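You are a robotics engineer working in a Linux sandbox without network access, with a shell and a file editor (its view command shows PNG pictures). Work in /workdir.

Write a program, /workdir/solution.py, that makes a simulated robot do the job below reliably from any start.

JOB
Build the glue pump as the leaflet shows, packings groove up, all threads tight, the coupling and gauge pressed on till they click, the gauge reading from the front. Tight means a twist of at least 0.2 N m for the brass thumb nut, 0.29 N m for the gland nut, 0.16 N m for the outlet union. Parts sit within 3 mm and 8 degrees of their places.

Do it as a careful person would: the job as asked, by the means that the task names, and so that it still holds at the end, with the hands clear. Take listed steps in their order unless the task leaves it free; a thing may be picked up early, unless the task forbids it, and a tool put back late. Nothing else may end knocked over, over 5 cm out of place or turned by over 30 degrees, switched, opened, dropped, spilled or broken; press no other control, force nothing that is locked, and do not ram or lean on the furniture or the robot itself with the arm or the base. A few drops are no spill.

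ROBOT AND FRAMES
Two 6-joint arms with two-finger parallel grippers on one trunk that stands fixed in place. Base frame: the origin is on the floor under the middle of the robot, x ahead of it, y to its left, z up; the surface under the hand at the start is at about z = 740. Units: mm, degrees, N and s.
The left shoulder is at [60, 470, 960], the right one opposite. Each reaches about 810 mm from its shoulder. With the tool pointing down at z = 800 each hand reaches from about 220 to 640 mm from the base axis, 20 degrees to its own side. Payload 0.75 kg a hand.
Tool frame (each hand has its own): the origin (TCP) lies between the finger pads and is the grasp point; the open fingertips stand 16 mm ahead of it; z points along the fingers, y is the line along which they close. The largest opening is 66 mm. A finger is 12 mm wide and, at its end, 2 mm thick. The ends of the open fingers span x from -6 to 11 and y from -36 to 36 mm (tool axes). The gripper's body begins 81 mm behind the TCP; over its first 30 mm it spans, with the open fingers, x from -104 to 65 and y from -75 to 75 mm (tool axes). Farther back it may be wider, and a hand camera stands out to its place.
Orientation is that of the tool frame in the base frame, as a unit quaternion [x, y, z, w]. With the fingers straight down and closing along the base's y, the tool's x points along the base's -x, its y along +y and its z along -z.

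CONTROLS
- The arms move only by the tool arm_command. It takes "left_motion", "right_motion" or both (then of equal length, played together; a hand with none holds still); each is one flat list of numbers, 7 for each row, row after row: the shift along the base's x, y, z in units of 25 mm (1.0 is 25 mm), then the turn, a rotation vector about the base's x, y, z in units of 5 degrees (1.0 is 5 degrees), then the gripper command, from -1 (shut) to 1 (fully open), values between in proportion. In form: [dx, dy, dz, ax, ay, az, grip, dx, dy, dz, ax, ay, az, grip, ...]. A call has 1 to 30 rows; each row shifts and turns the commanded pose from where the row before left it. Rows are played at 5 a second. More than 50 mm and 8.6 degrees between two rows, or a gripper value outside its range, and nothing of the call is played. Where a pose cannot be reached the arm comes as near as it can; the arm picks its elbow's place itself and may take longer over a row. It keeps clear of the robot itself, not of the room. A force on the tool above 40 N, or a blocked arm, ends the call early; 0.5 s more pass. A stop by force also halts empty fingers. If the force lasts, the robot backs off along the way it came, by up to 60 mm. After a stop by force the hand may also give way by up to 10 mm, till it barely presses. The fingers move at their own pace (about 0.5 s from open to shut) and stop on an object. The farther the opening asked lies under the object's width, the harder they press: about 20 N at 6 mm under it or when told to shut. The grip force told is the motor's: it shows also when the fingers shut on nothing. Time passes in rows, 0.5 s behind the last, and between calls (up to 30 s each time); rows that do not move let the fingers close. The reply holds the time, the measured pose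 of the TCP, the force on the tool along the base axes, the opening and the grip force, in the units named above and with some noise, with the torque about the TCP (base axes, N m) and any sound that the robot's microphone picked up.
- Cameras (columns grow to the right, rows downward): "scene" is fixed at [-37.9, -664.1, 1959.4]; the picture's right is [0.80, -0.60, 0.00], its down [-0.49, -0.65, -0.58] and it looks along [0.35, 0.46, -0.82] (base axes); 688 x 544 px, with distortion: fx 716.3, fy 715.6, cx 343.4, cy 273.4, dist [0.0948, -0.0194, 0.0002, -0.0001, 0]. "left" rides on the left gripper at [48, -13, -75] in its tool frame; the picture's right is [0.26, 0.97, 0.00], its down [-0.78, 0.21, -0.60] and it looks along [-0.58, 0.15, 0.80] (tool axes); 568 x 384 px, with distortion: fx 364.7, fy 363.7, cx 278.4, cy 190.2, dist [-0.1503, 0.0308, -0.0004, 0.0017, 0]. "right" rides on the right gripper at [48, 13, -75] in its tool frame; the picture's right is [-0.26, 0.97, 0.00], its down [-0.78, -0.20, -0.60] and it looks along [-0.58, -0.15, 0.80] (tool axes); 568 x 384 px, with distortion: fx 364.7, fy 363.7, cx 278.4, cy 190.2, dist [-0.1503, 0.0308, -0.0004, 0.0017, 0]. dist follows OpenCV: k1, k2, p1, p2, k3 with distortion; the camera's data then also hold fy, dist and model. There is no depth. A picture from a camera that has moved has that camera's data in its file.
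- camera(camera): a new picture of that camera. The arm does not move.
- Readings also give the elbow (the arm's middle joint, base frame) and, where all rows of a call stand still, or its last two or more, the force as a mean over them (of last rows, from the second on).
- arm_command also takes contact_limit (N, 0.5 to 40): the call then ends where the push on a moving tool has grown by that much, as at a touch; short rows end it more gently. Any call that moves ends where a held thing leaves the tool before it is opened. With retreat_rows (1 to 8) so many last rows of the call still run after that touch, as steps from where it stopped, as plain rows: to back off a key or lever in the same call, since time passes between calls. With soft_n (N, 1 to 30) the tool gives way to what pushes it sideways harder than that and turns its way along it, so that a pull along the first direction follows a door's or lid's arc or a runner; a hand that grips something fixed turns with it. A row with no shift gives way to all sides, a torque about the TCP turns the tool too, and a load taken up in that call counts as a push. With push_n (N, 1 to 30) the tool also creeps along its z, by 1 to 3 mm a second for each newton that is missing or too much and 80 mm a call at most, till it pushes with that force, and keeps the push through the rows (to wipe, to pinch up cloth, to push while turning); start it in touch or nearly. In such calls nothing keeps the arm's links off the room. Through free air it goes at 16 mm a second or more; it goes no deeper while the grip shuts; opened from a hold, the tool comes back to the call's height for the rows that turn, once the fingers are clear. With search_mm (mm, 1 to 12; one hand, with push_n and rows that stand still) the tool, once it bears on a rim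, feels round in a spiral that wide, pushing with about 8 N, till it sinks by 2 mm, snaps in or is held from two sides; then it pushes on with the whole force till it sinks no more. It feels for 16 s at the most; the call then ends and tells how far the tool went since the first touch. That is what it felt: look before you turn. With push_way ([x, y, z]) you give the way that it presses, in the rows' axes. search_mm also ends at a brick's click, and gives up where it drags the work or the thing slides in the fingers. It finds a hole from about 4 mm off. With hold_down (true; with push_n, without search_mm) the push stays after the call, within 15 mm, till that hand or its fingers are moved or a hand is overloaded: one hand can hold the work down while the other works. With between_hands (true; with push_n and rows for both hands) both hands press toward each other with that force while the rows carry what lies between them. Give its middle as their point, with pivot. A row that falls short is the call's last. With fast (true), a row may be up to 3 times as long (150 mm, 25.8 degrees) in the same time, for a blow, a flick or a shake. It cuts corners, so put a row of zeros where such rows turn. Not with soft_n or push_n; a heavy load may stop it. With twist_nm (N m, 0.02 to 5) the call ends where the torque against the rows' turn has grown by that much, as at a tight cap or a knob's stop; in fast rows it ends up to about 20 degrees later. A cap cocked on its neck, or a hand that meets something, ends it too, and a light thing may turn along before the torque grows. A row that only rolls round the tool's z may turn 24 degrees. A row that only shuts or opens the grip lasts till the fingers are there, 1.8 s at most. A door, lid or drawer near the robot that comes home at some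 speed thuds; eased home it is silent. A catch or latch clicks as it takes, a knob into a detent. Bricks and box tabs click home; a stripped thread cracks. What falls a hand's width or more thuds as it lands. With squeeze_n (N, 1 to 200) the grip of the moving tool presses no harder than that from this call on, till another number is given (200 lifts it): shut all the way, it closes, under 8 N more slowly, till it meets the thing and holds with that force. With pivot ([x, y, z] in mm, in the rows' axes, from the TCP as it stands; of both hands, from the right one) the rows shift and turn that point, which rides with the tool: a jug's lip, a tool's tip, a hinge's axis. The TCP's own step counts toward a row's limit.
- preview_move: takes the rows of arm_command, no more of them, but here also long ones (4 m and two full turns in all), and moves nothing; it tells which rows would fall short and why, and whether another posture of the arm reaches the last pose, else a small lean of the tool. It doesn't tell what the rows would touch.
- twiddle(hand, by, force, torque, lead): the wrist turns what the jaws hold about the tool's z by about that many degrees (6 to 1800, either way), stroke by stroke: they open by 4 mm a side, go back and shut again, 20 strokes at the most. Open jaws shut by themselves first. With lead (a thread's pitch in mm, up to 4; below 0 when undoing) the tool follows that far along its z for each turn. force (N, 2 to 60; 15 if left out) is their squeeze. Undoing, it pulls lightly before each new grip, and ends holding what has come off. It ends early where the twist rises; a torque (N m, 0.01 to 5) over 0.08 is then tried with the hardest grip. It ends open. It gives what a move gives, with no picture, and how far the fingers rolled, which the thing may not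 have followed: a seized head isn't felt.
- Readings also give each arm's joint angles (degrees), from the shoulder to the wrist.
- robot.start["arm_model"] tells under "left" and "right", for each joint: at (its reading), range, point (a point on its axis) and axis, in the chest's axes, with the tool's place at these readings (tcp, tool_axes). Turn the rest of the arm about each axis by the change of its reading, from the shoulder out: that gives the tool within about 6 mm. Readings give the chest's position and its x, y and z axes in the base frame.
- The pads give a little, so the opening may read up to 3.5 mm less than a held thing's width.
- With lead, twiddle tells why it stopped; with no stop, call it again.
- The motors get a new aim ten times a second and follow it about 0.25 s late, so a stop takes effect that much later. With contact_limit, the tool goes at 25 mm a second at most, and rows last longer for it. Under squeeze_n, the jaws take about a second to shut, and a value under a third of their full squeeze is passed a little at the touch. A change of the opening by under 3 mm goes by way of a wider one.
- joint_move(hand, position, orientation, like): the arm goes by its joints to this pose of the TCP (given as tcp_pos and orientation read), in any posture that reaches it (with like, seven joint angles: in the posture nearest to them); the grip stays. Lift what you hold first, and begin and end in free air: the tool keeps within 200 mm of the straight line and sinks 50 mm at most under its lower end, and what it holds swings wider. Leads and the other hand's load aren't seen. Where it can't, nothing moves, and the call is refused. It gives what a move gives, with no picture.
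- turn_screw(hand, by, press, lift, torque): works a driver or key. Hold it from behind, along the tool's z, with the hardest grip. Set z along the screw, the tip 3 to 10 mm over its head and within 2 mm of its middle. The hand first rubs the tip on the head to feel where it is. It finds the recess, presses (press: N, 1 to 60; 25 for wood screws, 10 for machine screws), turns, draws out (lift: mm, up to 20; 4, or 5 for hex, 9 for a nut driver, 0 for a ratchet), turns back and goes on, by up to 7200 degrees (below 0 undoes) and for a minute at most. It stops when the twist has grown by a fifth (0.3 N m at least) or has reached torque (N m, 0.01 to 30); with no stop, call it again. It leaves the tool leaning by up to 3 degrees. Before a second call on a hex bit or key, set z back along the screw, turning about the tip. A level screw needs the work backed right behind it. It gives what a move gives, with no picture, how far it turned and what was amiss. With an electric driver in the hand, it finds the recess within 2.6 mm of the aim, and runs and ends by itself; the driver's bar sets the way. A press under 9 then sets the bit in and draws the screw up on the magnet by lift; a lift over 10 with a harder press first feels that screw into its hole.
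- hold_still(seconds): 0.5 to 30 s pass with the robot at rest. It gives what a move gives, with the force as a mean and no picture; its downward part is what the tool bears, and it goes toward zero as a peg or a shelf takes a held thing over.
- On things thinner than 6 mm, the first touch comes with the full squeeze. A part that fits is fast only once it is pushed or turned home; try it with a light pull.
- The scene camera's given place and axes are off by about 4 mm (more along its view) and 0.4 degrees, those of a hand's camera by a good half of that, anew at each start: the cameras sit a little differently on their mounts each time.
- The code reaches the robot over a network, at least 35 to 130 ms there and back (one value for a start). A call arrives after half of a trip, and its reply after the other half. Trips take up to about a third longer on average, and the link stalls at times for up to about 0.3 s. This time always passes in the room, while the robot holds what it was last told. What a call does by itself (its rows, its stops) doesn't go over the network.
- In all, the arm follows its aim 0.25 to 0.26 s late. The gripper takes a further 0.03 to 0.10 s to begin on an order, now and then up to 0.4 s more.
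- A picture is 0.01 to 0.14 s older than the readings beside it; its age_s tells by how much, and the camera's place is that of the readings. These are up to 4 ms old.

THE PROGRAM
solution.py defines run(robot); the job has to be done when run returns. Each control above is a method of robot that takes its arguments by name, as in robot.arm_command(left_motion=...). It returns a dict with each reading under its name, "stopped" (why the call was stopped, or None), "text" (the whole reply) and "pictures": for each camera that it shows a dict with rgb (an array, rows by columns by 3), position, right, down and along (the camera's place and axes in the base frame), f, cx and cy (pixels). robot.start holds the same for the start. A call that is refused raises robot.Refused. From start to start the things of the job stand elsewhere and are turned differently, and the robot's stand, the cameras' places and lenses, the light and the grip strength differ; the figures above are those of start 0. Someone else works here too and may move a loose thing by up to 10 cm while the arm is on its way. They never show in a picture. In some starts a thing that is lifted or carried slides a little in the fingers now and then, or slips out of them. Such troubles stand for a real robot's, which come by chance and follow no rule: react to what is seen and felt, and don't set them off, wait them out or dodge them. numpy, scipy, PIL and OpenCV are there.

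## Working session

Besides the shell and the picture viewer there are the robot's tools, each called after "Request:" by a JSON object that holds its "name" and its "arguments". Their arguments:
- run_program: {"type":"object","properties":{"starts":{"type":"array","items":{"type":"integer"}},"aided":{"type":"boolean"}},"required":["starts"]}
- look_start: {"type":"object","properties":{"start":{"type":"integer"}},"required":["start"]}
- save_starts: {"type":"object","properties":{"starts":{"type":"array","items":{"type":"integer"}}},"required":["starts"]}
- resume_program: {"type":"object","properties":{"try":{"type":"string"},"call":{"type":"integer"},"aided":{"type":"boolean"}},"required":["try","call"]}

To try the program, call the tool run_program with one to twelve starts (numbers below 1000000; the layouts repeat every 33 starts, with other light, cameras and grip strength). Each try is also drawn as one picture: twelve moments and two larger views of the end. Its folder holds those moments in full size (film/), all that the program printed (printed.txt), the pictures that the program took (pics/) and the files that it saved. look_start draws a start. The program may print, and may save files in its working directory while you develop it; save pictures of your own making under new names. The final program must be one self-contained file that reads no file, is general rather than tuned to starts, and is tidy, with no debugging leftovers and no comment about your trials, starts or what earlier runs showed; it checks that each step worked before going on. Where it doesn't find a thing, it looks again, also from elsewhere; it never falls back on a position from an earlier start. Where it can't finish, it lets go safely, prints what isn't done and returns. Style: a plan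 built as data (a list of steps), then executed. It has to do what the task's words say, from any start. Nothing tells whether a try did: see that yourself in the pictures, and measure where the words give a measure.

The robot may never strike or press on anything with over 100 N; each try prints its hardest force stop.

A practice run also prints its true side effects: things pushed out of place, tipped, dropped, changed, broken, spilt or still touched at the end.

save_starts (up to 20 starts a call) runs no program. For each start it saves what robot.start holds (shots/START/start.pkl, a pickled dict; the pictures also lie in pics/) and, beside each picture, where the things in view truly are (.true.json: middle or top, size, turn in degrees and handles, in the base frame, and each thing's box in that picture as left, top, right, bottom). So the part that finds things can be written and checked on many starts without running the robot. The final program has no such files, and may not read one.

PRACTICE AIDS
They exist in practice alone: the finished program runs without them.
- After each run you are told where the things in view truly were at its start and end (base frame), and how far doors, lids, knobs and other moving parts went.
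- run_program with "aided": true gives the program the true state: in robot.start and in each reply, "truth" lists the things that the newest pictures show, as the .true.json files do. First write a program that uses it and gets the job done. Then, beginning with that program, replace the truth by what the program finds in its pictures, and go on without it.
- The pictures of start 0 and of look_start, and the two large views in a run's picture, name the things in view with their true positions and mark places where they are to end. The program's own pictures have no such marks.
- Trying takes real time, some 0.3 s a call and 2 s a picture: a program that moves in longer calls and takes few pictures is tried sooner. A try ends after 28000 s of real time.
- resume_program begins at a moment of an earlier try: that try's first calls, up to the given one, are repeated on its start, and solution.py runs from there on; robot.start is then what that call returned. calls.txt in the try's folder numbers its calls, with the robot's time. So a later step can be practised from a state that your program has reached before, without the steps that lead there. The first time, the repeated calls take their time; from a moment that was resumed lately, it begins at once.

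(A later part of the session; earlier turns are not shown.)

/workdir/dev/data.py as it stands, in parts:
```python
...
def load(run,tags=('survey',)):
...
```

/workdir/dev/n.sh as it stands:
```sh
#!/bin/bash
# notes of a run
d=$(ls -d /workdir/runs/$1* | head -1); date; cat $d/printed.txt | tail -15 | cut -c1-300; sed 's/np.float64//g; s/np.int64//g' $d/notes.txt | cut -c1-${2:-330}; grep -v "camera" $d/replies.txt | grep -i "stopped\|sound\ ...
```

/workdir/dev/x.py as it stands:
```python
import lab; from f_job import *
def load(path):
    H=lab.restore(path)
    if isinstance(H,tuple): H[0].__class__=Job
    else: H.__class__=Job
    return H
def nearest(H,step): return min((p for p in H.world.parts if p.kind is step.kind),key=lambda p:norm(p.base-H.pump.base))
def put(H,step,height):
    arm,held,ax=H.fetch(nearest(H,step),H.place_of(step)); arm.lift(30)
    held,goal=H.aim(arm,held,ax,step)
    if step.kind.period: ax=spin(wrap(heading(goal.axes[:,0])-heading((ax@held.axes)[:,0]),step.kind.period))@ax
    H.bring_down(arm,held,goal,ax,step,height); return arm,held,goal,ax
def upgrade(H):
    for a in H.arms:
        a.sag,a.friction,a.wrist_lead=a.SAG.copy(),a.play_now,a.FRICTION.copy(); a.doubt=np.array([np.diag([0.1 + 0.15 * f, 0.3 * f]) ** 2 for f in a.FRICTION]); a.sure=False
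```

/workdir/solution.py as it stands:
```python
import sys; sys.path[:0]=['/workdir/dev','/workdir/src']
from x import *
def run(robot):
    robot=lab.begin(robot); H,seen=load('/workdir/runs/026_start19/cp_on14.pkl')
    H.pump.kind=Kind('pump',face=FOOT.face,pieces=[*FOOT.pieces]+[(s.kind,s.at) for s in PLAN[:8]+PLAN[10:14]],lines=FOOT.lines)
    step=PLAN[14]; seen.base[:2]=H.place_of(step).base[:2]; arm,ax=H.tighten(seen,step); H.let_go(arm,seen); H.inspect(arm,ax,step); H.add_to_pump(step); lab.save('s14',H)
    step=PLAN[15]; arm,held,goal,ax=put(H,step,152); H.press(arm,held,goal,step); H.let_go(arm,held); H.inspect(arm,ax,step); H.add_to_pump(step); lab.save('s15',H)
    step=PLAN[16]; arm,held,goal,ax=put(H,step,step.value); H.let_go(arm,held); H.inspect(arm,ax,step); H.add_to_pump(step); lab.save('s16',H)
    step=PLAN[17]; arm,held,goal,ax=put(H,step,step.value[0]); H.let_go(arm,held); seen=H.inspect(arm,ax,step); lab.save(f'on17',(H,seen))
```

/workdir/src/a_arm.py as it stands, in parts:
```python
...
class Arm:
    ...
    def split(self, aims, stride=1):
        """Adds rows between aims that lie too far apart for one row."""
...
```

View /workdir/tmp/a.jpg

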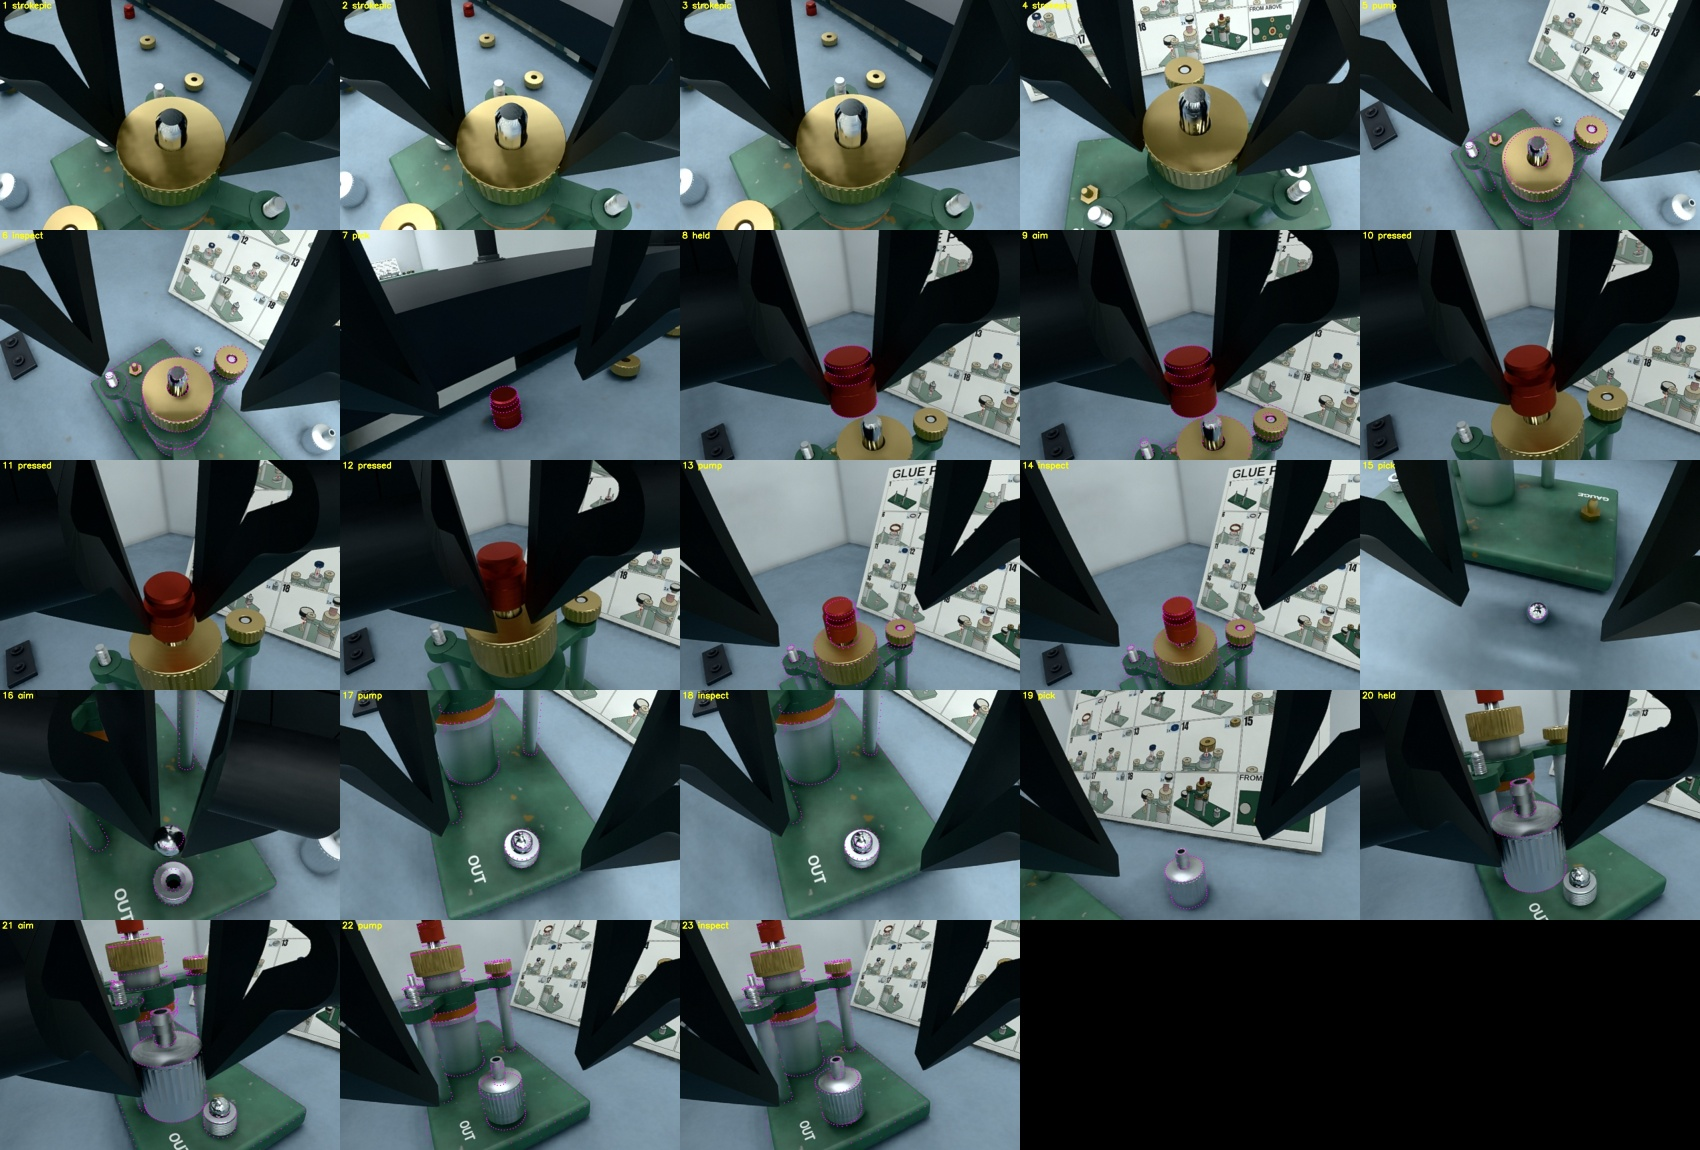

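```bash
cd /workdir && ls runs/027_start19 runs/027_start19/film | head -60; ls -t tmp/*.png tmp/*.jpg | head -30; ls runs | head -40 | tr '\n' ' '; cat dev/sheet.py; tail -3 runs/027_start19/calls.txt | cut -c1-300
```

```text
runs/027_start19:
calls.txt
cp_on17.pkl
cp_s14.pkl
cp_s15.pkl
cp_s16.pkl
film
film.png
follow.txt
notes.txt
ov
pics
printed.txt
replies.txt
solution.py

runs/027_start19/film:
00_552s.png
01_583s.png
02_615s.png
03_682s.png
04_719s.png
05_757s.png
06_798s.png
07_841s.png
08_886s.png
09_984s.png
10_1036s.png
11_1054s.png
tmp/a.jpg
tmp/b.jpg
tmp/tip14right.png
tmp/tip14left.png
tmp/map14.png
tmp/tip9right.png
tmp/tip9left.png
tmp/map9.png
tmp/tip32right.png
tmp/tip32left.png
tmp/map32.png
tmp/tip5right.png
tmp/tip5left.png
tmp/map5.png
tmp/tip28right.png
tmp/tip28left.png
tmp/map28.png
tmp/tip16right.png
tmp/tip16left.png
tmp/map16.png
tmp/tip26right.png
tmp/tip26left.png
tmp/map26.png
tmp/tip25right.png
tmp/tip25left.png
tmp/map25.png
tmp/tip19right.png
tmp/tip19left.png
tmp/map19.png
tmp/a.png
002_start1 004_start0 005_start0 006_start0 007_start0 008_start0 009_start0 010_start0 011_start0 012_start0 013_start1 013_start5 013_start7 014_start14 014_start16 014_start19 014_start25 014_start26 014_start28 014_start3 014_start32 014_start5 014_start9 015_start19 016_start19 017_start19 018_start19 019_start19 020_start19 021_start19 022_start19 022_start3 023_start19 024_start19 024_start3 025_start19 026_start19 027_start19 import sys,pickle,cv2,numpy as np
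def sheet(ims,cols,out,scale=1,tags=None):
    L=[]
    for i,im in enumerate(ims):
        im=cv2.resize(np.ascontiguousarray(im),None,fx=scale,fy=scale,interpolation=cv2.INTER_CUBIC if scale>1 else cv2.INTER_AREA)
        if tags: cv2.putText(im,str(tags[i]),(4,16),0,0.55,(0,255,255),1)
        L.append(im)
    H=max(i.shape[0] for i in L);W=max(i.shape[1] for i in L)
    L=[cv2.copyMakeBorder(i,0,H-i.shape[0],0,W-i.shape[1],0) for i in L]
    while len(L)%cols: L.append(L[0]*0)
    cv2.imwrite(out,np.vstack([np.hstack(L[i:i+cols]) for i in range(0,len(L),cols)]))
if __name__=='__main__':
    log=pickle.load(open(sys.argv[1]+'/log.pkl','rb'))
    idx=eval(sys.argv[2]); cols=int(sys.argv[3]); sc=float(sys.argv[4])
    idx=[i for i in idx if i<len(log)]
    sheet([log[i]['pic']['rgb'][::-1,::-1,::-1] if log[i]['hand']!='scene' else log[i]['pic']['rgb'][:,:,::-1] for i in idx],cols,'/workdir/tmp/a.jpg',sc,[f"{i} {log[i]['tag']}" for i in idx])
651 1051.6 s arm_command
652 1053.8 s arm_command
653 1053.8 s camera
```

```bash
cd /workdir && python3 - <<'E'
import cv2,pickle,sys,numpy as np
sys.path[:0]=['dev','src']
a=cv2.imread('runs/027_start19/ov/004.jpg'); b=cv2.imread('runs/027_start19/ov/019.jpg')
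A=cv2.resize(a[0:130,250:650],None,fx=4,fy=4,interpolation=cv2.INTER_CUBIC); B=cv2.resize(b[130:320,380:780],None,fx=4,fy=4,interpolation=cv2.INTER_CUBIC)
cv2.imwrite('tmp/b.jpg',np.vstack([A,B]))
E
```

```text
(no output)
```

View /workdir/tmp/b.jpg

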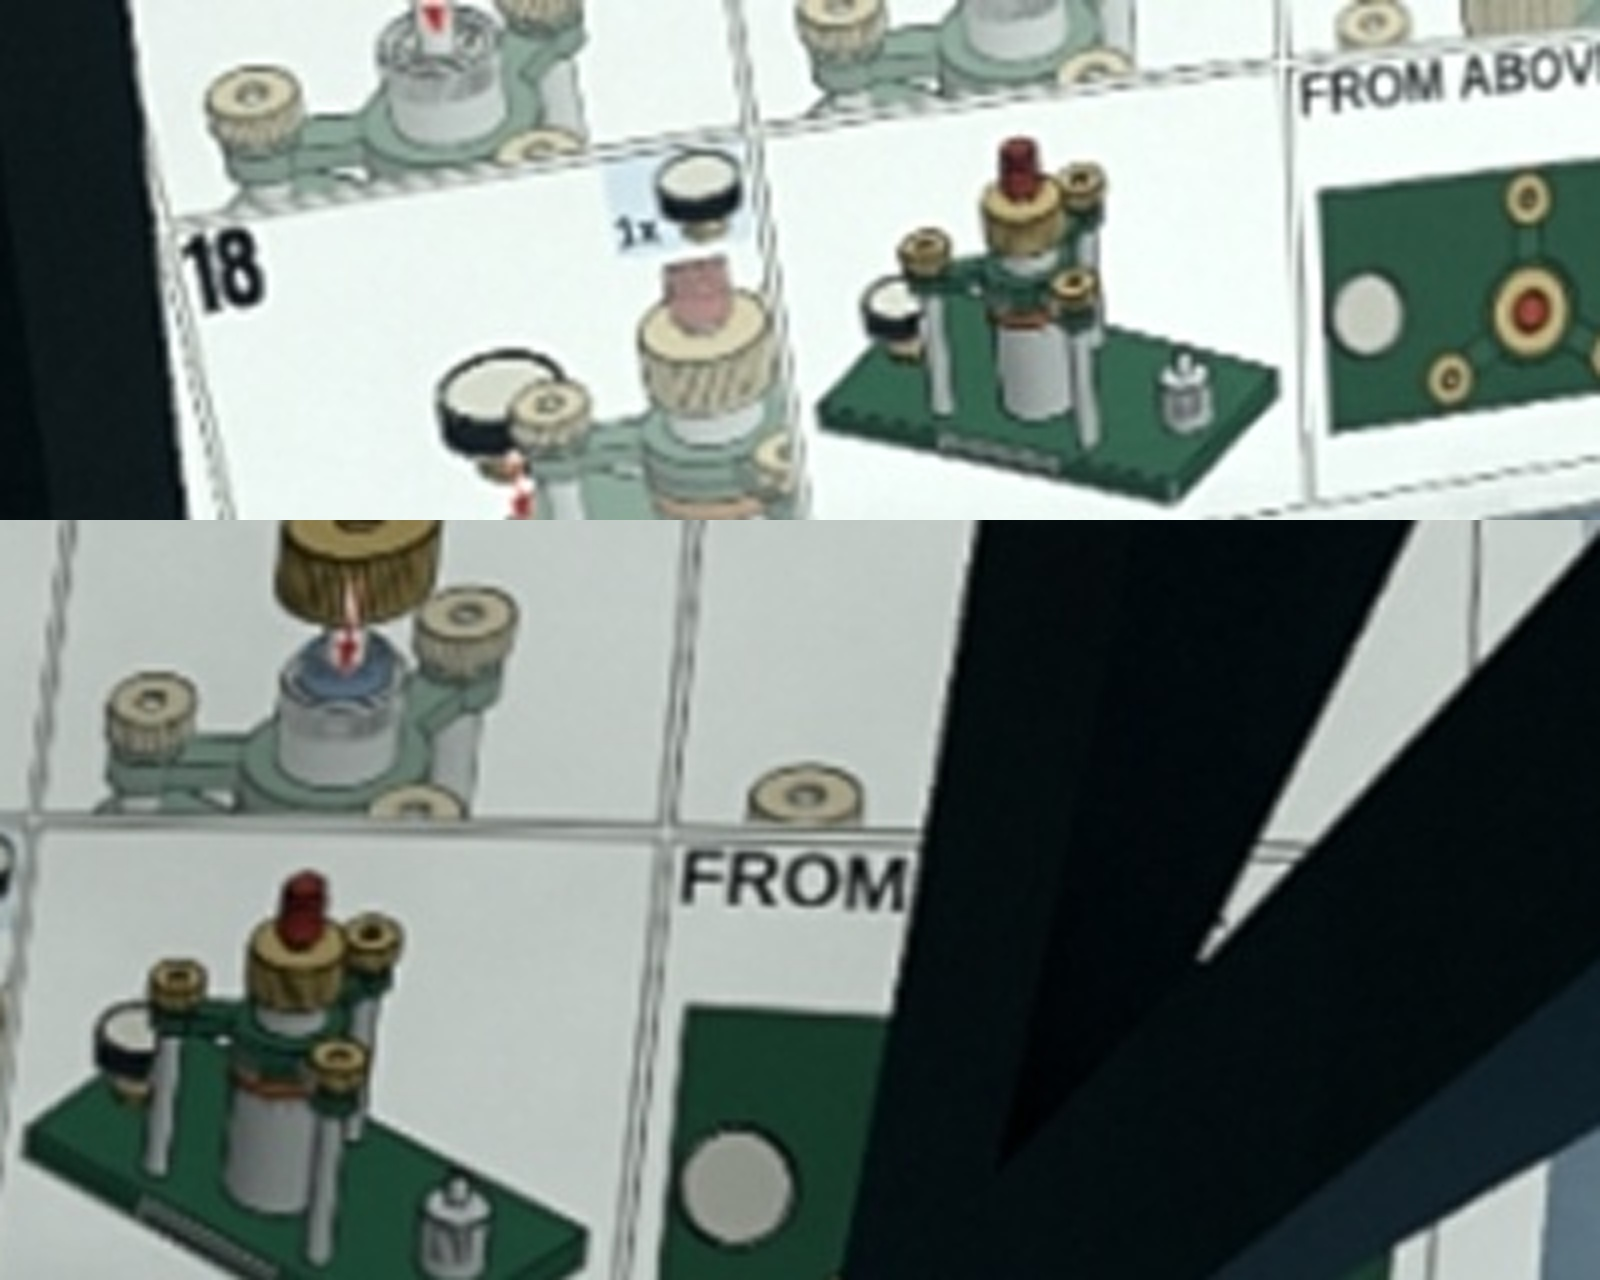

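View /workdir/runs/027_start19/film.png

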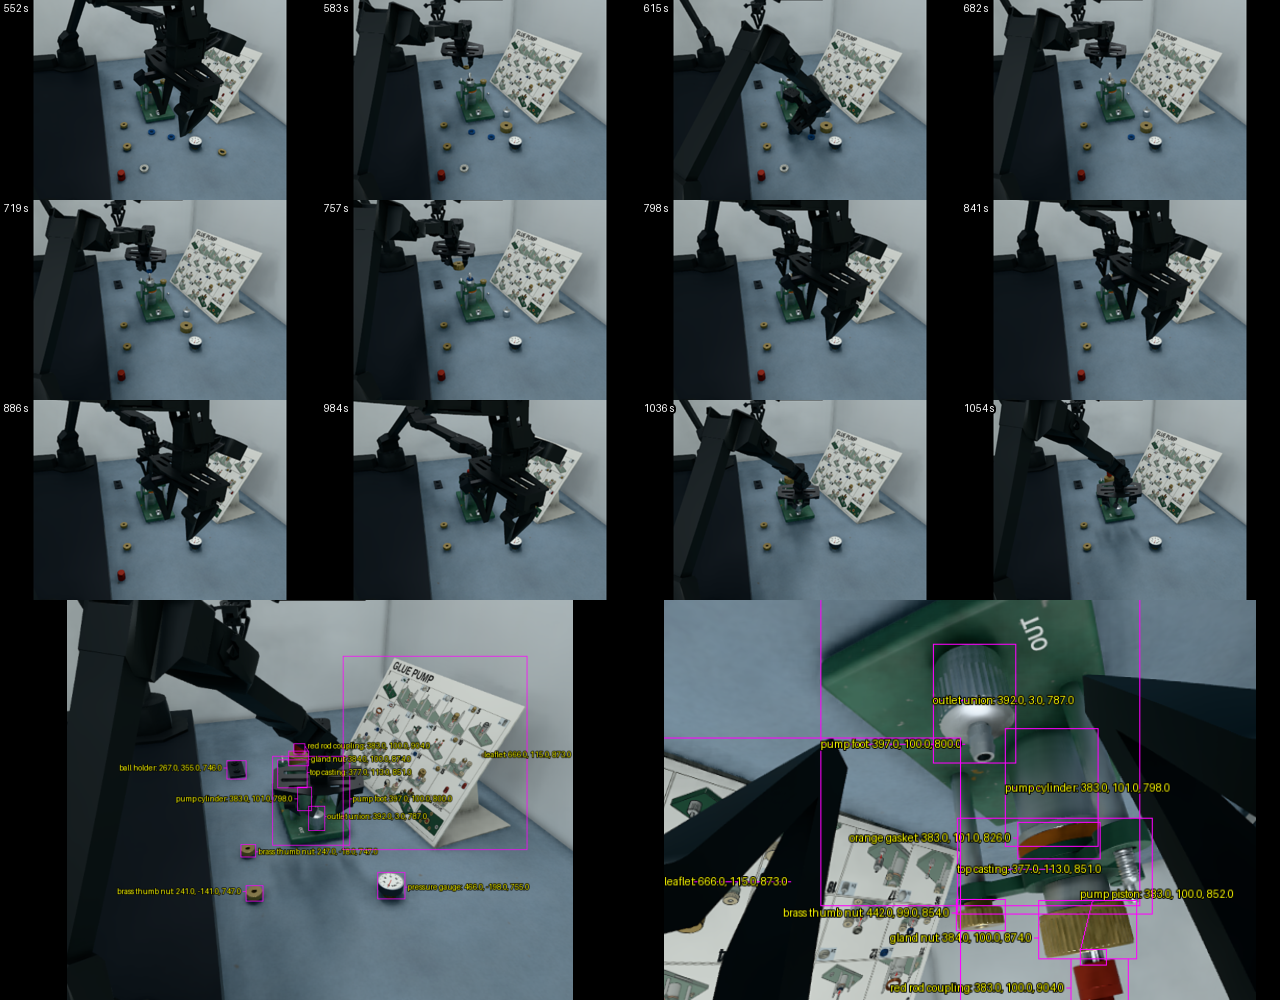

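```bash
cd /workdir && ls shots | wc -l; ls shots/0/pics; python3 - <<'E'
import json,glob,numpy as np
for s in sorted(int(p.split('/')[1]) for p in glob.glob('shots/*')):
    T={}
    for f in glob.glob(f'shots/{s}/pics/*.true.json'):
        d=json.load(open(f)); d=d if isinstance(d,list) else d.get('things',d)
        for t in d: T.setdefault(t['name'],t)
    g=lambda n:[ (t.get('centre'),t.get('yaw')) for k,t in T.items() if n in k]
    print(s,'small',g('small'),'large',g('large'),'holder',g('holder'),'foot',g('foot'))
print(T['ball holder'] if 'ball holder' in T else T)
E
cat dev/data.py; cat tmp/t5.py
```

```text
33
000_left.json
000_left.png
000_left.true.json
000_right.json
000_right.png
000_right.true.json
000_scene.json
000_scene.png
000_scene.true.json
0 small [([429.0, 270.0, 747.0], 73.0)] large [([553.0, 151.0, 749.0], -56.0)] holder [] foot [([428.0, 12.0, 800.0], 23.0)]
1 small [([287.0, 301.0, 747.0], -24.0)] large [([341.0, 28.0, 749.0], 107.0)] holder [] foot [([445.0, 96.0, 800.0], -94.0)]
2 small [([365.0, 613.0, 747.0], -159.0)] large [([597.0, 304.0, 749.0], -24.0)] holder [] foot [([431.0, 133.0, 800.0], -126.0)]
3 small [] large [([392.0, 298.0, 749.0], 85.0)] holder [] foot [([444.0, 59.0, 800.0], -73.0)]
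4 small [([425.0, 541.0, 747.0], 93.0)] large [([327.0, 268.0, 749.0], 164.0)] holder [] foot [([434.0, 169.0, 800.0], -91.0)]
5 small [([403.0, -67.0, 747.0], -18.0)] large [([667.0, 86.0, 749.0], 57.0)] holder [] foot [([564.0, 12.0, 800.0], -87.0)]
6 small [([339.0, -91.0, 747.0], -165.0)] large [] holder [] foot [([451.0, 67.0, 800.0], 158.0)]
7 small [([247.0, 332.0, 747.0], 150.0)] large [] holder [] foot [([414.0, 86.0, 800.0], -95.0)]
8 small [] large [([430.0, 433.0, 749.0], 178.0)] holder [] foot [([463.0, 177.0, 800.0], 154.0)]
9 small [([236.0, 202.0, 747.0], -135.0)] large [([334.0, 11.0, 749.0], 95.0)] holder [] foot [([428.0, 126.0, 800.0], 176.0)]
10 small [([500.0, 313.0, 747.0], -41.0)] large [([418.0, 140.0, 749.0], 87.0)] holder [] foot [([504.0, -30.0, 800.0], -1.0)]
11 small [([335.0, 392.0, 747.0], -132.0)] large [([337.0, 35.0, 749.0], 38.0)] holder [] foot [([484.0, 90.0, 800.0], -75.0)]
12 small [([257.0, 319.0, 747.0], -80.0)] large [([551.0, 134.0, 749.0], -131.0)] holder [] foot [([419.0, 135.0, 800.0], -91.0)]
13 small [([348.0, 383.0, 747.0], 170.0)] large [([325.0, 475.0, 749.0], -64.0)] holder [] foot [([420.0, 113.0, 800.0], -102.0)]
14 small [([375.0, 51.0, 747.0], -54.0)] large [([305.0, 405.0, 749.0], 28.0)] holder [] foot [([552.0, 1.0, 800.0], -85.0)]
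15 small [([245.0, 259.0, 747.0], 6.0)] large [([324.0, -20.0, 749.0], 39.0)] holder [] foot [([445.0, 49.0, 800.0], -99.0)]
16 small [([392.0, 65.0, 747.0], 152.0)] large [([297.0, 246.0, 749.0], -77.0)] holder [] foot [([488.0, -41.0, 800.0], 88.0)]
17 small [([364.0, 31.0, 747.0], -155.0)] large [([635.0, 184.0, 749.0], 87.0)] holder [] foot [([472.0, 129.0, 800.0], -90.0)]
18 small [([384.0, 271.0, 747.0], 78.0)] large [([341.0, 487.0, 749.0], -101.0)] holder [] foot [([422.0, 96.0, 800.0], 90.0)]
19 small [([490.0, 175.0, 747.0], 104.0)] large [([413.0, 657.0, 749.0], -103.0)] holder [] foot [([397.0, 100.0, 800.0], -91.0)]
20 small [([329.0, 472.0, 747.0], 75.0)] large [([376.0, 272.0, 749.0], -93.0)] holder [] foot [([444.0, 71.0, 800.0], -158.0)]
21 small [([237.0, 282.0, 747.0], -61.0)] large [([235.0, 481.0, 749.0], 119.0)] holder [] foot [([440.0, 120.0, 800.0], -178.0)]
22 small [([537.0, 194.0, 747.0], -29.0)] large [([302.0, 169.0, 749.0], -24.0)] holder [] foot [([435.0, 108.0, 800.0], -97.0)]
23 small [([326.0, 250.0, 747.0], -2.0)] large [([234.0, 402.0, 749.0], -85.0)] holder [] foot [([372.0, 23.0, 800.0], -86.0)]
24 small [([363.0, 174.0, 747.0], 171.0)] large [([328.0, 27.0, 749.0], 100.0)] holder [] foot [([512.0, 101.0, 800.0], -87.0)]
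25 small [([404.0, 484.0, 747.0], -86.0)] large [([280.0, 157.0, 749.0], 164.0)] holder [] foot [([454.0, 168.0, 800.0], 68.0)]
26 small [([353.0, 159.0, 747.0], -178.0)] large [([352.0, 405.0, 749.0], 161.0)] holder [] foot [([474.0, 110.0, 800.0], -74.0)]
27 small [([226.0, 368.0, 755.0], 52.0)] large [([342.0, 580.0, 749.0], 180.0)] holder [] foot [([373.0, 111.0, 800.0], -91.0)]
28 small [([541.0, 376.0, 747.0], 7.0)] large [([442.0, 202.0, 749.0], 113.0)] holder [] foot [([468.0, 16.0, 800.0], -86.0)]
29 small [([258.0, 210.0, 747.0], -38.0)] large [([405.0, 280.0, 749.0], 17.0)] holder [] foot [([414.0, 76.0, 800.0], 20.0)]
30 small [([568.0, 280.0, 747.0], 102.0)] large [([315.0, 429.0, 749.0], 155.0)] holder [] foot [([448.0, 75.0, 800.0], 18.0)]
31 small [([373.0, 431.0, 747.0], -36.0)] large [([381.0, 337.0, 749.0], -146.0)] holder [] foot [([482.0, 14.0, 800.0], -90.0)]
32 small [([425.0, 524.0, 747.0], -124.0)] large [] holder [] foot [([444.0, 149.0, 800.0], -100.0)]
{'pump foot': {'name': 'pump foot', 'centre': [444.0, 149.0, 800.0], 'size': [244.0, 122.0, 121.0], 'yaw': -100.0, 'tilt': 0, 'foot_top_z': [740.0, 861.0], 'box': [269, 187, 418, 302]}, 'ceramic valve seat': {'name': 'ceramic valve seat', 'centre': [273.0, 529.0, 748.0], 'size': [30.0, 30.0, 16.0], 'yaw': -12.0, 'tilt': 0, 'foot_top_z': [740.0, 756.0], 'box': [234, 450, 256, 475]}, 'brass ball cage': {'name': 'brass ball cage', 'centre': [475.0, 622.0, 757.0], 'size': [37.0, 37.0, 34.0], 'yaw': -111.0, 'tilt': 0, 'foot_top_z': [740.0, 774.0], 'box': [90, 396, 123, 428]}, 'pump cylinder': {'name': 'pump cylinder', 'centre': [400.0, 393.0, 778.0], 'size': [54.0, 54.0, 76.0], 'yaw': -122.0, 'tilt': 0, 'foot_top_z': [740.0, 816.0], 'box': [237, 314, 274, 363]}, 'pump piston': {'name': 'pump piston',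 'centre': [346.0, 525.0, 790.0], 'size': [38.0, 38.0, 101.0], 'yaw': -78.0, 'tilt': 0, 'foot_top_z': [740.0, 841.0], 'box': [200, 399, 229, 441]}, 'top casting': {'name': 'top casting', 'centre': [622.0, 457.0, 761.0], 'size': [123.0, 110.0, 43.0], 'yaw': -19.0, 'tilt': 0, 'foot_top_z': [740.0, 783.0], 'box': [108, 251, 185, 309]}, 'support ring': {'name': 'support ring', 'centre': [321.0, 103.0, 744.0], 'size': [26.0, 26.0, 8.0], 'yaw': -128.0, 'tilt': 0, 'foot_top_z': [740.0, 748.0], 'box': [405, 264, 420, 278]}, 'blue packing': {'name': 'blue packing', 'centre': [329.0, -42.0, 744.0], 'size': [26.0, 26.0, 8.0], 'yaw': -85.0, 'tilt': 0, 'foot_top_z': [740.0, 748.0], 'box': [454, 216, 469, 229]}, 'white packing': {'name': 'white packing', 'centre': [456.0, -216.0, 744.0], 'size': [26.0, 26.0, 8.0], 'yaw': -115.0, 'tilt': 0, 'foot_top_z': [740.0, 748.0], 'box': [465, 136, 473, 146]}, 'small steel ball': {'name': 'small steel ball', 'centre': [425.0, 524.0, 747.0], 'size': [14.0, 14.0, 14.0], 'yaw': -124.0, 'tilt': 0, 'foot_top_z': [740.0, 754.0], 'box': [178, 387, 188, 397]}, 'brass thumb nut': {'name': 'brass thumb nut', 'centre': [642.0, -120.0, 747.0], 'size': [27.0, 27.0, 15.0], 'yaw': 86.0, 'tilt': 0, 'foot_top_z': [740.0, 755.0], 'box': [359, 111, 373, 124]}, 'gland nut': {'name': 'gland nut', 'centre': [376.0, -275.0, 751.0], 'size': [46.0, 46.0, 22.0], 'yaw': 1.0, 'tilt': 0, 'foot_top_z': [740.0, 762.0], 'box': [503, 130, 530, 154]}, 'red rod coupling': {'name': 'red rod coupling', 'centre': [261.0, -101.0, 753.0], 'size': [22.0, 22.0, 25.0], 'yaw': -92.0, 'tilt': 0, 'foot_top_z': [740.0, 765.0], 'box': [504, 213, 519, 230]}}
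import sys,pickle,glob,time; sys.path[:0]=['/workdir/dev','/workdir/src','/workdir/tmp']
from d_world import *
from sheet import sheet
np.set_printoptions(suppress=True,precision=2,linewidth=190)
NAMES={'pump foot':FOOT,'ceramic valve seat':SEAT,'large steel ball':LARGE_BALL,'brass ball cage':CAGE,'pump cylinder':CYLINDER,'orange gasket':GASKET,'pump piston':PISTON,'top casting':CASTING,'support ring':RING,'blue packing':BLUE,'white packing':WHITE,'small steel ball':SMALL_BALL,'brass thumb nut':NUT,'gland nut':GLAND,'red rod coupling':COUPLING,'outlet union':UNION,'pressure gauge':GAUGE}
class R: pass
def load(run,tags=('survey',)):
    st,log,D=pickle.load(open(glob.glob(f'/workdir/runs/{run}/log.pkl')[0],'rb')); r=R(); r.start=st
    A={h:Arm(r,h) for h in('left','right')}; V=[]; T={}
    for n,t,kw,rep in log:
        for th in rep.get('truth',[]): T[(th['name'],round(th['centre'][0]),round(th['centre'][1]))]=th
        if 'left_tcp_pos' in rep:
            for a in A.values(): a.read(rep)
        if n=='camera' and kw['camera']!='scene' and (tags is None or t in tags):
            a=A[kw['camera']]; V.append(View(a,rep['pictures'][kw['camera']])); V[-1].tag=t
    return A,V,list(T.values())
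def draw(v,bodies,sc=1,label=None,others=()):
    im=cv2.resize(np.ascontiguousarray(v.rgb[::-1,::-1,::-1]),None,fx=sc,fy=sc,interpolation=cv2.INTER_CUBIC); W=np.array([567,383])
    for b in bodies:
        for p in v.edges(b,[o for o in others if o is not b])[1]: cv2.circle(im,tuple(((W-p+.5)*sc*16-8).astype(int).tolist()),8,(255,0,255),-1,cv2.LINE_AA,4)
        if label: cv2.putText(im,label(b),tuple(((W-v.pixels(b.mark()))*sc+[12,-4]).astype(int).tolist()),0,.4,(0,255,255),1)
    return im
import sys; sys.path[:0]=['dev','tmp']
from data import *
for run in sys.argv[1:]:
    t0=time.time(); A,V,T=load('014_start'+run,('survey','low')); W=World(list(A.values())); S=[s for v in V for s in sightings_in(v,[*LOOSE,FOOT])]; t1=time.time()
    W.take_stock(V,S); N=calibrate(W.arms,W.anchors,2); C=np.linalg.inv(N)
    d=[(p,min((p.base[:2]-t['centre'][:2] for t in T if NAMES.get(t['name']) is p.kind),key=norm,default=None)) for p in W.parts]; d=[(p,e) for p,e in d if e is not None and not p.kind.pieces]
    off=np.median([e for p,e in d],0); a=W.arms[0]; J=a.forward(a.solve(np.array([500,300,760.]),DOWN))[2]; j=np.r_[np.radians(J[2]),[0]*8,1]
    print(run,round(t1-t0),round(time.time()-t1),'parts',len(W.parts),'missing',[k.name for k in LOOSE if sum(p.kind is k for p in W.parts)<LOOSE[k]],'off',off,'bad',[(p.kind.name,(e-off).round()) for p,e in d if norm(e-off)>2.5],'anch',len(W.anchors),np.median([abs(s.miss) for s in W.anchors],0),'sdz',np.sqrt(j@C[:15,:15]@j).round(2),'wall',W.wall)
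    im=np.dstack([W.bare*200,W.clutter*120,(W.from_leaflet<0)*200]).astype(np.uint8); im[:,int((W.wall+650)/5)]=255; im=cv2.resize(im,None,fx=2,fy=2,interpolation=0)
    for p in W.parts:
        for at,r,z in columns(p): cv2.circle(im,(int((at[1]+650)*.4),int((at[0]-150)*.4)),int(r*.4),(255,255,255))
    cv2.imwrite(f'tmp/map{run}.png',im[::-1,::-1])
    for v in V: v.arm.robot=None
    pickle.dump(([a.errors for a in W.arms],[(p.kind.name,p.base,p.axes) for p in W.parts]),open(f'tmp/w_{run}.pkl','wb'))
    for a in W.arms:
        vs=[v for v in V if v.arm is a]; m=np.percentile([v.rgb[...,1] for v in vs],85,axis=0).astype(np.float32); v=vs[0]; out=[]
        for side in(-1,1):
            p=v.pixels(v.at+v.hand@[4.5,side*33,16]); c=cv2.getRectSubPix(m,(60,60),tuple(p.astype(float))); out.append(np.clip(c*1.3,0,255).astype(np.uint8))
        cv2.imwrite(f'tmp/tip{run}{a.name}.png',np.hstack(out))
```

```bash
cd /workdir && cat runs/021_start19/solution.py | cut -c1-260; bash dev/n.sh 021 200 | grep -v "^$" | head -40; bash dev/n.sh 026 200 | grep "grip\|plan\|down\|held"
```

```text
import sys; sys.path[:0]=['/workdir/dev','/workdir/src']
from x import *
def run(robot):
    robot=lab.begin(robot); H=lab.restore('/workdir/runs/020_start19/cp_piston.pkl')
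    for a in H.arms: a.wrist_lead=a.PLAY.copy()
    at=(0,0,91); arm,held,goal,ax,v=bring(H,CASTING,at,162,over=12)
    ax=spin(wrap(heading(goal.axes[:,0])-heading((ax@held.axes)[:,0]),120))@ax
    arm.go(arm.line(np.r_[goal.base[:2],TABLE+166]-ax@held.base,ax,15)); arm.trim(held.base,goal.base); where(arm,held,goal,'rod')
    insert(H,arm,held,goal,ax,115); finish(H,arm,held,goal,ax,at); lab.save('casting',H)
    at=(*CORNERS[0][:2],108.3); arm,held,goal,ax,v=bring(H,NUT,at,121,over=45)
    arm.go(arm.line(np.r_[goal.base[:2],TABLE+125]-ax@held.base,ax,15)); arm.trim(held.base,goal.base); where(arm,held,goal,'trim')
    arm.lift(-7,3,learn=False); where(arm,held,goal,'down')
    arm.follow([arm.joints]*3,force=(0,0,-5)); where(arm,held,goal,'push'); note('on',H.look(arm),roll=arm.joints[5],truth=truth(H,goal,12))
    lab.save('nut_on',(H,arm,held,goal,ax))
    for by in(90,270,720): tw(H,arm,held,goal,by=by,lead=1.25,torque=0.3)
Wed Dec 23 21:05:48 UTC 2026
203 plan  kind=top casting arm=left lean=0 cost=((0.9558501483888737), (276), (36)) relay=None least=-24.04
206 pick [top casting [513.1 483.2 740.0] s0.43 v0.95] moved=[-0.2  0.6 -0.0] yaw=123.81 #1
208 trim  miss=[2.7 0.2] step=[ -3.0 -78.0] lead=[  1.0 -39.0]
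209 trim  miss=[-1.9 -0.4] step=[13.0 55.0] lead=[-22.0 -47.0]
212 grip  opening=35.30 force=20.70 miss=[-2.5  0.0 -1.2]
216 held [top casting [370.9 112.8 916.3] s0.59 v0.40] moved=[-0.2  0.4  0.1] tilt=[ 0.4 -1.1 -0.5] #2
216 target [pump [380.4 102.6 740.0] s0.43 v0.19] [top casting [370.9 112.8 916.3] s0.00 v0.00] df=[ 0.5 -0.7 -0.0] #3
218 trim  miss=[1.7 0.5] step=[-40.0 -17.0] lead=[-70.0 -12.0]
219 trim  miss=[0.6 3.0] step=[-59.0  45.0] lead=[-63.0  25.0]
220 trim  miss=[-0.7  1.5] step=[-11.0  37.0] lead=[-53.0 -26.0]
221 trim  miss=[ 0.7 -1.9] step=[ 16.0 -45.0] lead=[-40.0  -3.0]
222 trim  miss=[-0.4  0.5] step=[-1.0 16.0] lead=[-40.0 -56.0]
222 rod  d=[-1.5  1.6 72.1] F=[-7.5  8.9 -2.6] T=[0.23, 0.21, 0.01] op=35.30 stop=None
223 above  d=[-1.0  0.8 28.0] F=[ 1.5 -2.9  4.5] T=[0.31, 0.11, -0.01] op=35.30 stop=None
224 trim  miss=[ 1.0 -0.8] step=[ -5.0 -31.0] lead=[-13.0  -3.0]
225 trim  miss=[ 0.8 -0.6] step=[ -4.0 -23.0] lead=[-11.0 -14.0]
226 trim  miss=[ 0.3 -0.8] step=[  8.0 -18.0] lead=[-11.0  -9.0]
227 trim  miss=[-1.3 -0.6] step=[34.0  9.0] lead=[-38.0 -13.0]
228 trim  miss=[-0.9 -0.9] step=[31.0 -2.0] lead=[-37.0  -3.0]
228 trim  d=[ 0.3 -0.0 23.3] F=[-1.0  0.9  1.7] T=[0.15, 0.26, 0.06] op=35.30 stop=None
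229 down  d=[ 0.9 -0.4  2.5] F=[ 3.4 -3.6  9.2] T=[0.35, 0.3, 0.12] op=35.30 stop=None
230 push  d=[ 0.1 -0.1 -2.3] F=[ 6.2 -6.7 12.7] T=[0.37, 0.08, 0.24] op=35.30 stop=None
235 after [top casting [379.9 102.7 829.6] s0.48 v0.79] d=[-0.5  0.0 -1.4] truth=[('orange ga', [384.0, 101.0, 826.0], 0, -11.0), ('pump pist', [384.0, 101.0, 852.0], 0, -7.0), ('top casti', [377.0, 1
235 checkpoint casting  
235 plan  kind=thumb nut arm=left lean=8 cost=((10.622531575554689), (288), (60)) relay=None least=-14.38
239 pick [thumb nut [293.4 -28.8 740.0] s0.85 v1.00] moved=[ 0.4  1.4 -0.0] yaw=-0.00 #5
241 trim  miss=[ 1.1 -1.9] step=[ -7.0 -64.0] lead=[  2.0 -17.0]
242 trim  miss=[0.2 1.4] step=[-29.0  34.0] lead=[-5.0 -9.0]
245 grip  opening=26.00 force=20.70 miss=[-0.3  1.3 -0.5]
249 held [thumb nut [418.1 116.0 902.1] s0.71 v0.75] moved=[0.1 0.4 1.1] tilt=[ 0.0 -0.8 -0.0] #6
249 target [pump [382.4 103.4 740.0] s0.37 v0.29] [thumb nut [418.1 116.0 902.1] s0.00 v0.00] df=[ 2.0  0.8 -0.0] #7
251 trim  miss=[ 1.1 -1.9] step=[ 15.0 -55.0] lead=[-31.0 -14.0]
252 trim  miss=[-1.4  0.3] step=[22.0 31.0] lead=[-29.0 -25.0]
253 trim  miss=[-0.7 -0.6] step=[26.0  2.0] lead=[-22.0  -3.0]
254 trim  miss=[-0.9  0.4] step=[10.0 24.0] lead=[-11.0 -31.0]
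255 trim  miss=[-0.6 -0.5] step=[22.0  3.0] lead=[-39.0   7.0]
255 trim  d=[ 0.2 -1.9 13.0] F=[-3.6  3.9  1.5] T=[-0.1, 0.04, 0.09] op=26.00 stop=None
256 down  d=[ 3.5 -2.9 11.1] F=[ 4.7 -3.4 11.0] T=[0.17, 0.31, 0.02] op=26.00 stop=None
257 push  d=[ 1.8 -1.6  4.5] F=[10.5 -9.9 16.4] T=[0.13, 0.31, 0.02] op=25.60 stop=None
343 plan  kind=support ring arm=right lean=36 cost=((34.40648588070705), (84), (156)) relay=None least=9.41
356 grip  opening=24.50 force=20.90 miss=[ 2.4 -1.1  2.5]
362 held [support ring [368.0 101.5 928.3] s0.68 v0.77] moved=[-2.0 -0.6  1.0] tilt=[ 0.3 -1.3 -1.6] #2
368 down  d=[0.6 0.8 1.7] F=[3.3 4.3 5.5] T=[-0.37, 0.13, 0.02] op=24.50
374 plan  kind=blue packing arm=right lean=36 cost=((33.99835750873291), (132), (156)) relay=None least=9.00
381 grip  opening=25.10 force=20.60 miss=[1.5 1.8 1.0]
387 held [blue packing [368.0 103.3 932.5] s0.42 v0.81] moved=[-1.5 -0.3  1.2] tilt=[ 0.2 -0.5 -1.2] #7
391 down  d=[-0.6  0.4  0.2] F=[2.6 5.0 6.6] T=[-0.4, 0.09, 0.01] op=25.10
397 plan  kind=white packing arm=right lean=36 cost=((34.4694523996383), (144), (156)) relay=None least=9.47
409 grip  opening=24.50 force=20.80 miss=[0.6 0.3 1.1]
415 held [white packing [367.6  99.9 924.7] s0.58 v0.78] moved=[-1.1 -0.2  0.8] tilt=[ 0.1  0.0 -0.5] #12
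421 down  d=[ 0.5 -0.7  0.3] F=[4.1 4.6 6.3] T=[-0.41, 0.14, 0.01] op=24.50
427 plan  kind=blue packing arm=right lean=36 cost=((34.85437250332826), (120), (156)) relay=None least=9.85
434 grip  opening=24.50 force=21.10 miss=[0.7 0.3 1.3]
440 held [blue packing [367.2 100.7 926.6] s0.44 v0.79] moved=[-1.4 -0.2  1.3] tilt=[ 0.0 -0.5 -0.3] #17
449 down  d=[ 0.9 -0.0 -0.2] F=[0.8 4.7 5.6] T=[-0.15, 0.0, 0.02] op=24.50
455 plan  kind=gland nut arm=right lean=36 cost=((34.658939269820316), (84), (156)) relay=None least=9.66
466 grip  opening=45.80 force=21.50 miss=[1.0 0.1 1.0]
472 held [gland nut [336.6 104.8 928.0] s0.82 v0.82] moved=[-0.5 -0.2 -0.9] tilt=[ 0.1  0.5 -0.5] #22
477 down  d=[-0.1 -0.1  1.5] F=[3.9 6.8 6.9] T=[-0.4, 0.16, 0.07] op=45.80
```

```bash
cd /workdir && cat runs/020_start19/solution.py | cut -c1-260; bash dev/n.sh 020 200 | grep -v "trim\|^$" | head -24; cat runs/020_start19/replies.txt | grep -i "heard" | cut -c1-200; cat runs/*/replies.txt | grep -o "heard: [a-z ,]*" | sort | uniq -c;  cat runs/*/replies.txt | grep -o "stopped[^(]*([^)]*):[^(;]*" | sed 's/[0-9]\+/N/g' | sort | uniq -c
```

```text
import sys; sys.path[:0]=['/workdir/dev','/workdir/src']
from x import *
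def run(robot):
    robot=lab.begin(robot); H=lab.restore('/workdir/runs/019_start19/cp_cylinder.pkl')
    gasket(H); lab.save('gasket',H)
    for kind,z,top in((PISTON,61,96),):
        at=(0,0,z); arm,held,goal,ax,v=bring(H,kind,at,top); insert(H,arm,held,goal,ax,top); finish(H,arm,held,goal,ax,at); lab.save(kind.name.replace(' ','_'),H)
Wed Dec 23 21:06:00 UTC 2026
147 plan  kind=gasket arm=left lean=0 cost=((0.8603478191144613), (312), (24)) relay=None least=-24.14
150 pick [gasket [447.4 317.5 740.0] s0.71 v1.00] moved=[ 0.5  0.9 -0.0] yaw=-0.00 #1
154 grip  opening=5.10 force=6.10 miss=[ 0.9 -0.4 -0.0]
158 held [gasket [373.9 115.9 863.3] s0.69 v0.50] moved=[-1.3  0.5 -0.1] tilt=[-0.9 -0.5 -0.0] #2
158 target [pump [380.0 103.6 740.0] s0.41 v0.28] [gasket [373.9 115.9 863.3] s0.00 v0.00] df=[-0.6  0.6 -0.0] #3
166 hook  d=[ 2.8  1.7 11.7] F=[ 2.1 -2.2  6.1] T=[0.19, 0.28, -0.02] op=4.90 stop=None
167 hook   #4
168 hook  d=[ 0.0  0.6 10.8] F=[ 16.7 -16.7  -3.7] T=[0.18, 0.32, 0.01] op=4.90 stop=None
169 hook   #5
170 hook  d=[ 0.2  0.1 11.4] F=[ 14.7 -16.5  -3.5] T=[0.19, 0.29, 0.01] op=4.90 stop=None
171 hook   #6
173 open   #7
177 after [gasket [379.7 104.3 822.1] s0.59 v0.67] d=[-0.3  0.7  0.6] truth=[('brass bal', [383.0, 101.0, 785.0], 0, 0.0), ('pump cyli', [384.0, 101.0, 798.0], 0, -93.0), ('orange ga', [384.0, 101.0, 
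177 checkpoint gasket  
177 plan  kind=piston arm=left lean=0 cost=((0.23943847620453676), (12), (48)) relay=None least=-24.76
180 pick [piston [285.0 507.4 740.0] s0.68 v1.00] moved=[ 0.4  0.2 -0.0] yaw=0.00 #9
185 grip  opening=11.20 force=20.90 miss=[-0.7 -0.2  0.2]
189 held [piston [369.2 112.1 864.4] s0.76 v0.81] moved=[-1.6  0.4 -0.2] tilt=[ 0.3 -1.2  0.1] #10
189 target [pump [379.9 103.4 740.0] s0.48 v0.42] [piston [369.2 112.1 864.4] s0.00 v0.00] df=[-0.1 -0.2 -0.0] #11
190 above  d=[ 0.6 -2.0 38.2] F=[-10.8  11.5  -2.0] T=[0.2, 0.32, 0.01] op=11.20 stop=None
197 down  d=[-1.4  2.0  0.8] F=[ 6.5 -6.1 12.8] T=[0.31, 0.29, 0.01] op=11.20 stop=None
198 push  d=[-2.4  2.8 -2.0] F=[ 5.4 -7.3 18.8] T=[0.34, 0.13, 0.02] op=11.20 stop=None
203 after [piston [379.7 102.9 800.4] s0.62 v0.61] d=[-0.1 -0.4 -0.6] truth=[('pump cyli', [384.0, 101.0, 798.0], 0, -93.0), ('orange ga', [384.0, 101.0, 826.0], 0, -11.0), ('pump pist', [384.0, 100.0
      1 heard: snap 
      2 stopped in row N (left hand): the force on the tool changed by as much as was asked
      1 stopped in row N (left hand): the force on the tool passed its limit at N N 
      1 stopped in row N (left hand): the held thing left the tool
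      1 stopped in row N (right hand): the force on the tool passed its limit at N N 
```

```bash
cd /workdir && grep -l "held thing left" runs/*/replies.txt; grep -B2 -A2 "held thing left" runs/*/replies.txt | cut -c1-400; grep -n -A22 "^def gasket" dev/ex.py | cut -c1-220; cat runs/019_start19/printed.txt | tail -5 | cut -c1-300
```

```text
runs/023_start19/replies.txt
runs/023_start19/replies.txt-293 arm_command {} t=447.6 left joints allow a turn about the tool's z of: [190.0, -150.0]
runs/023_start19/replies.txt-294 arm_command {'squeeze_n': 200} t=448.5 left joints allow a turn about the tool's z of: [190.0, -150.0]
runs/023_start19/replies.txt:295 arm_command {'twist_nm': 0.30000000000000004} t=452.8 left joints allow a turn about the tool's z of: [110.0, -240.0] | stopped in row 15 (left hand): the held thing left the tool; the commanded pose is now the measured one
runs/023_start19/replies.txt-296 camera {'camera': 'left'} t=None 
runs/023_start19/replies.txt-297 arm_command {} t=453.8 left joints allow a turn about the tool's z of: [110.0, -240.0]
```

```bash
cd /workdir && grep -rn -A22 "def gasket" --include=*.py . | cut -c1-220 | head -40; cat dev/ex.py | cut -c1-200 | head -45
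```

```text
import numpy as np, cv2, pickle, time, os, sys
from scipy.spatial.transform import Rotation as Ro
np.set_printoptions(suppress=True,precision=2,linewidth=160)
DOWN=np.diag([-1.,1,-1])
SH={'left':np.array([60,470,960.]),'right':np.array([60,-470,960.])}
def rot(ax,a): return Ro.from_euler(ax,a,degrees=True).as_matrix()
def ori(h,p,tilt=0,roll=0):
    d=np.array(p[:2])-SH[h][:2]; az=np.degrees(np.arctan2(d[1],d[0]))
    return rot('z',az)@rot('y',-tilt)@rot('z',roll)@DOWN
class Ex:
    def __init__(s,robot):
        s.robot=robot; s.r=robot.start; s.g={'left':1,'right':1}; s.log=[]
        for h in s.g: s.g[h]=1 if s.r[h+'_opening']>64 else -1
    def pose(s,h):
        r=s.r; return np.array(r[h+'_tcp_pos']),Ro.from_quat(r[h+'_orientation']).as_matrix()
    def rel(s,h,d,w=(0,0,0),n=None,g=None,still=0,quiet=False,**kw):
        d=np.array(d,float); w=np.array(w,float)
        if g is not None: s.g[h]=g
        n=n or int(max(1,np.ceil(np.linalg.norm(d)/35),np.ceil(np.linalg.norm(w)/8)))
        rows=[*(d/n/25),*(w/n/5),s.g[h]]*n+[0,0,0,0,0,0,s.g[h]]*still
        p0,R0=s.pose(h)
        s.r=r=s.robot.arm_command(**{h+'_motion':[float(x) for x in rows]},**kw)
        p1,R1=s.pose(h)
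        if not quiet: print(h,'t',r['clock'],'ask',d,w,'got',p1-p0,Ro.from_matrix(R1@R0.T).as_rotvec(degrees=True),'at',p1,'F',r[h+'_contact_force'],'op',r[h+'_opening'],r[h+'_finger_force'],r['stoppe
        return r
    def goto(s,h,p,R,**kw):
        p0,R0=s.pose(h); d=np.array(p)-p0; w=Ro.from_matrix(R@R0.T).as_rotvec(degrees=True)
        return s.rel(h,d,w,**kw)
    def cam(s,h,tag=''):
        c=s.robot.camera(camera=h)['pictures'][h]
        s.log.append(dict(tag=tag,hand=h,pic=c,r={k:v for k,v in s.r.items() if k not in('pictures','arm_model')}))
        return c
    def save(s): pickle.dump(s.log,open('log.pkl','wb'))
class Ex2(Ex):
    def __init__(s,robot):
        super().__init__(robot); s.c={h:(s.pose(h)[0],DOWN) for h in s.g}
    def goto(s,h,p,R,**kw):
        p0,R0=s.c[h]; p=np.array(p,float); s.c[h]=(p,R)
        r=s.rel(h,p-p0,Ro.from_matrix(R@R0.T).as_rotvec(degrees=True),**kw)
        if r['stopped']: s.c[h]=s.pose(h)
        return r
```

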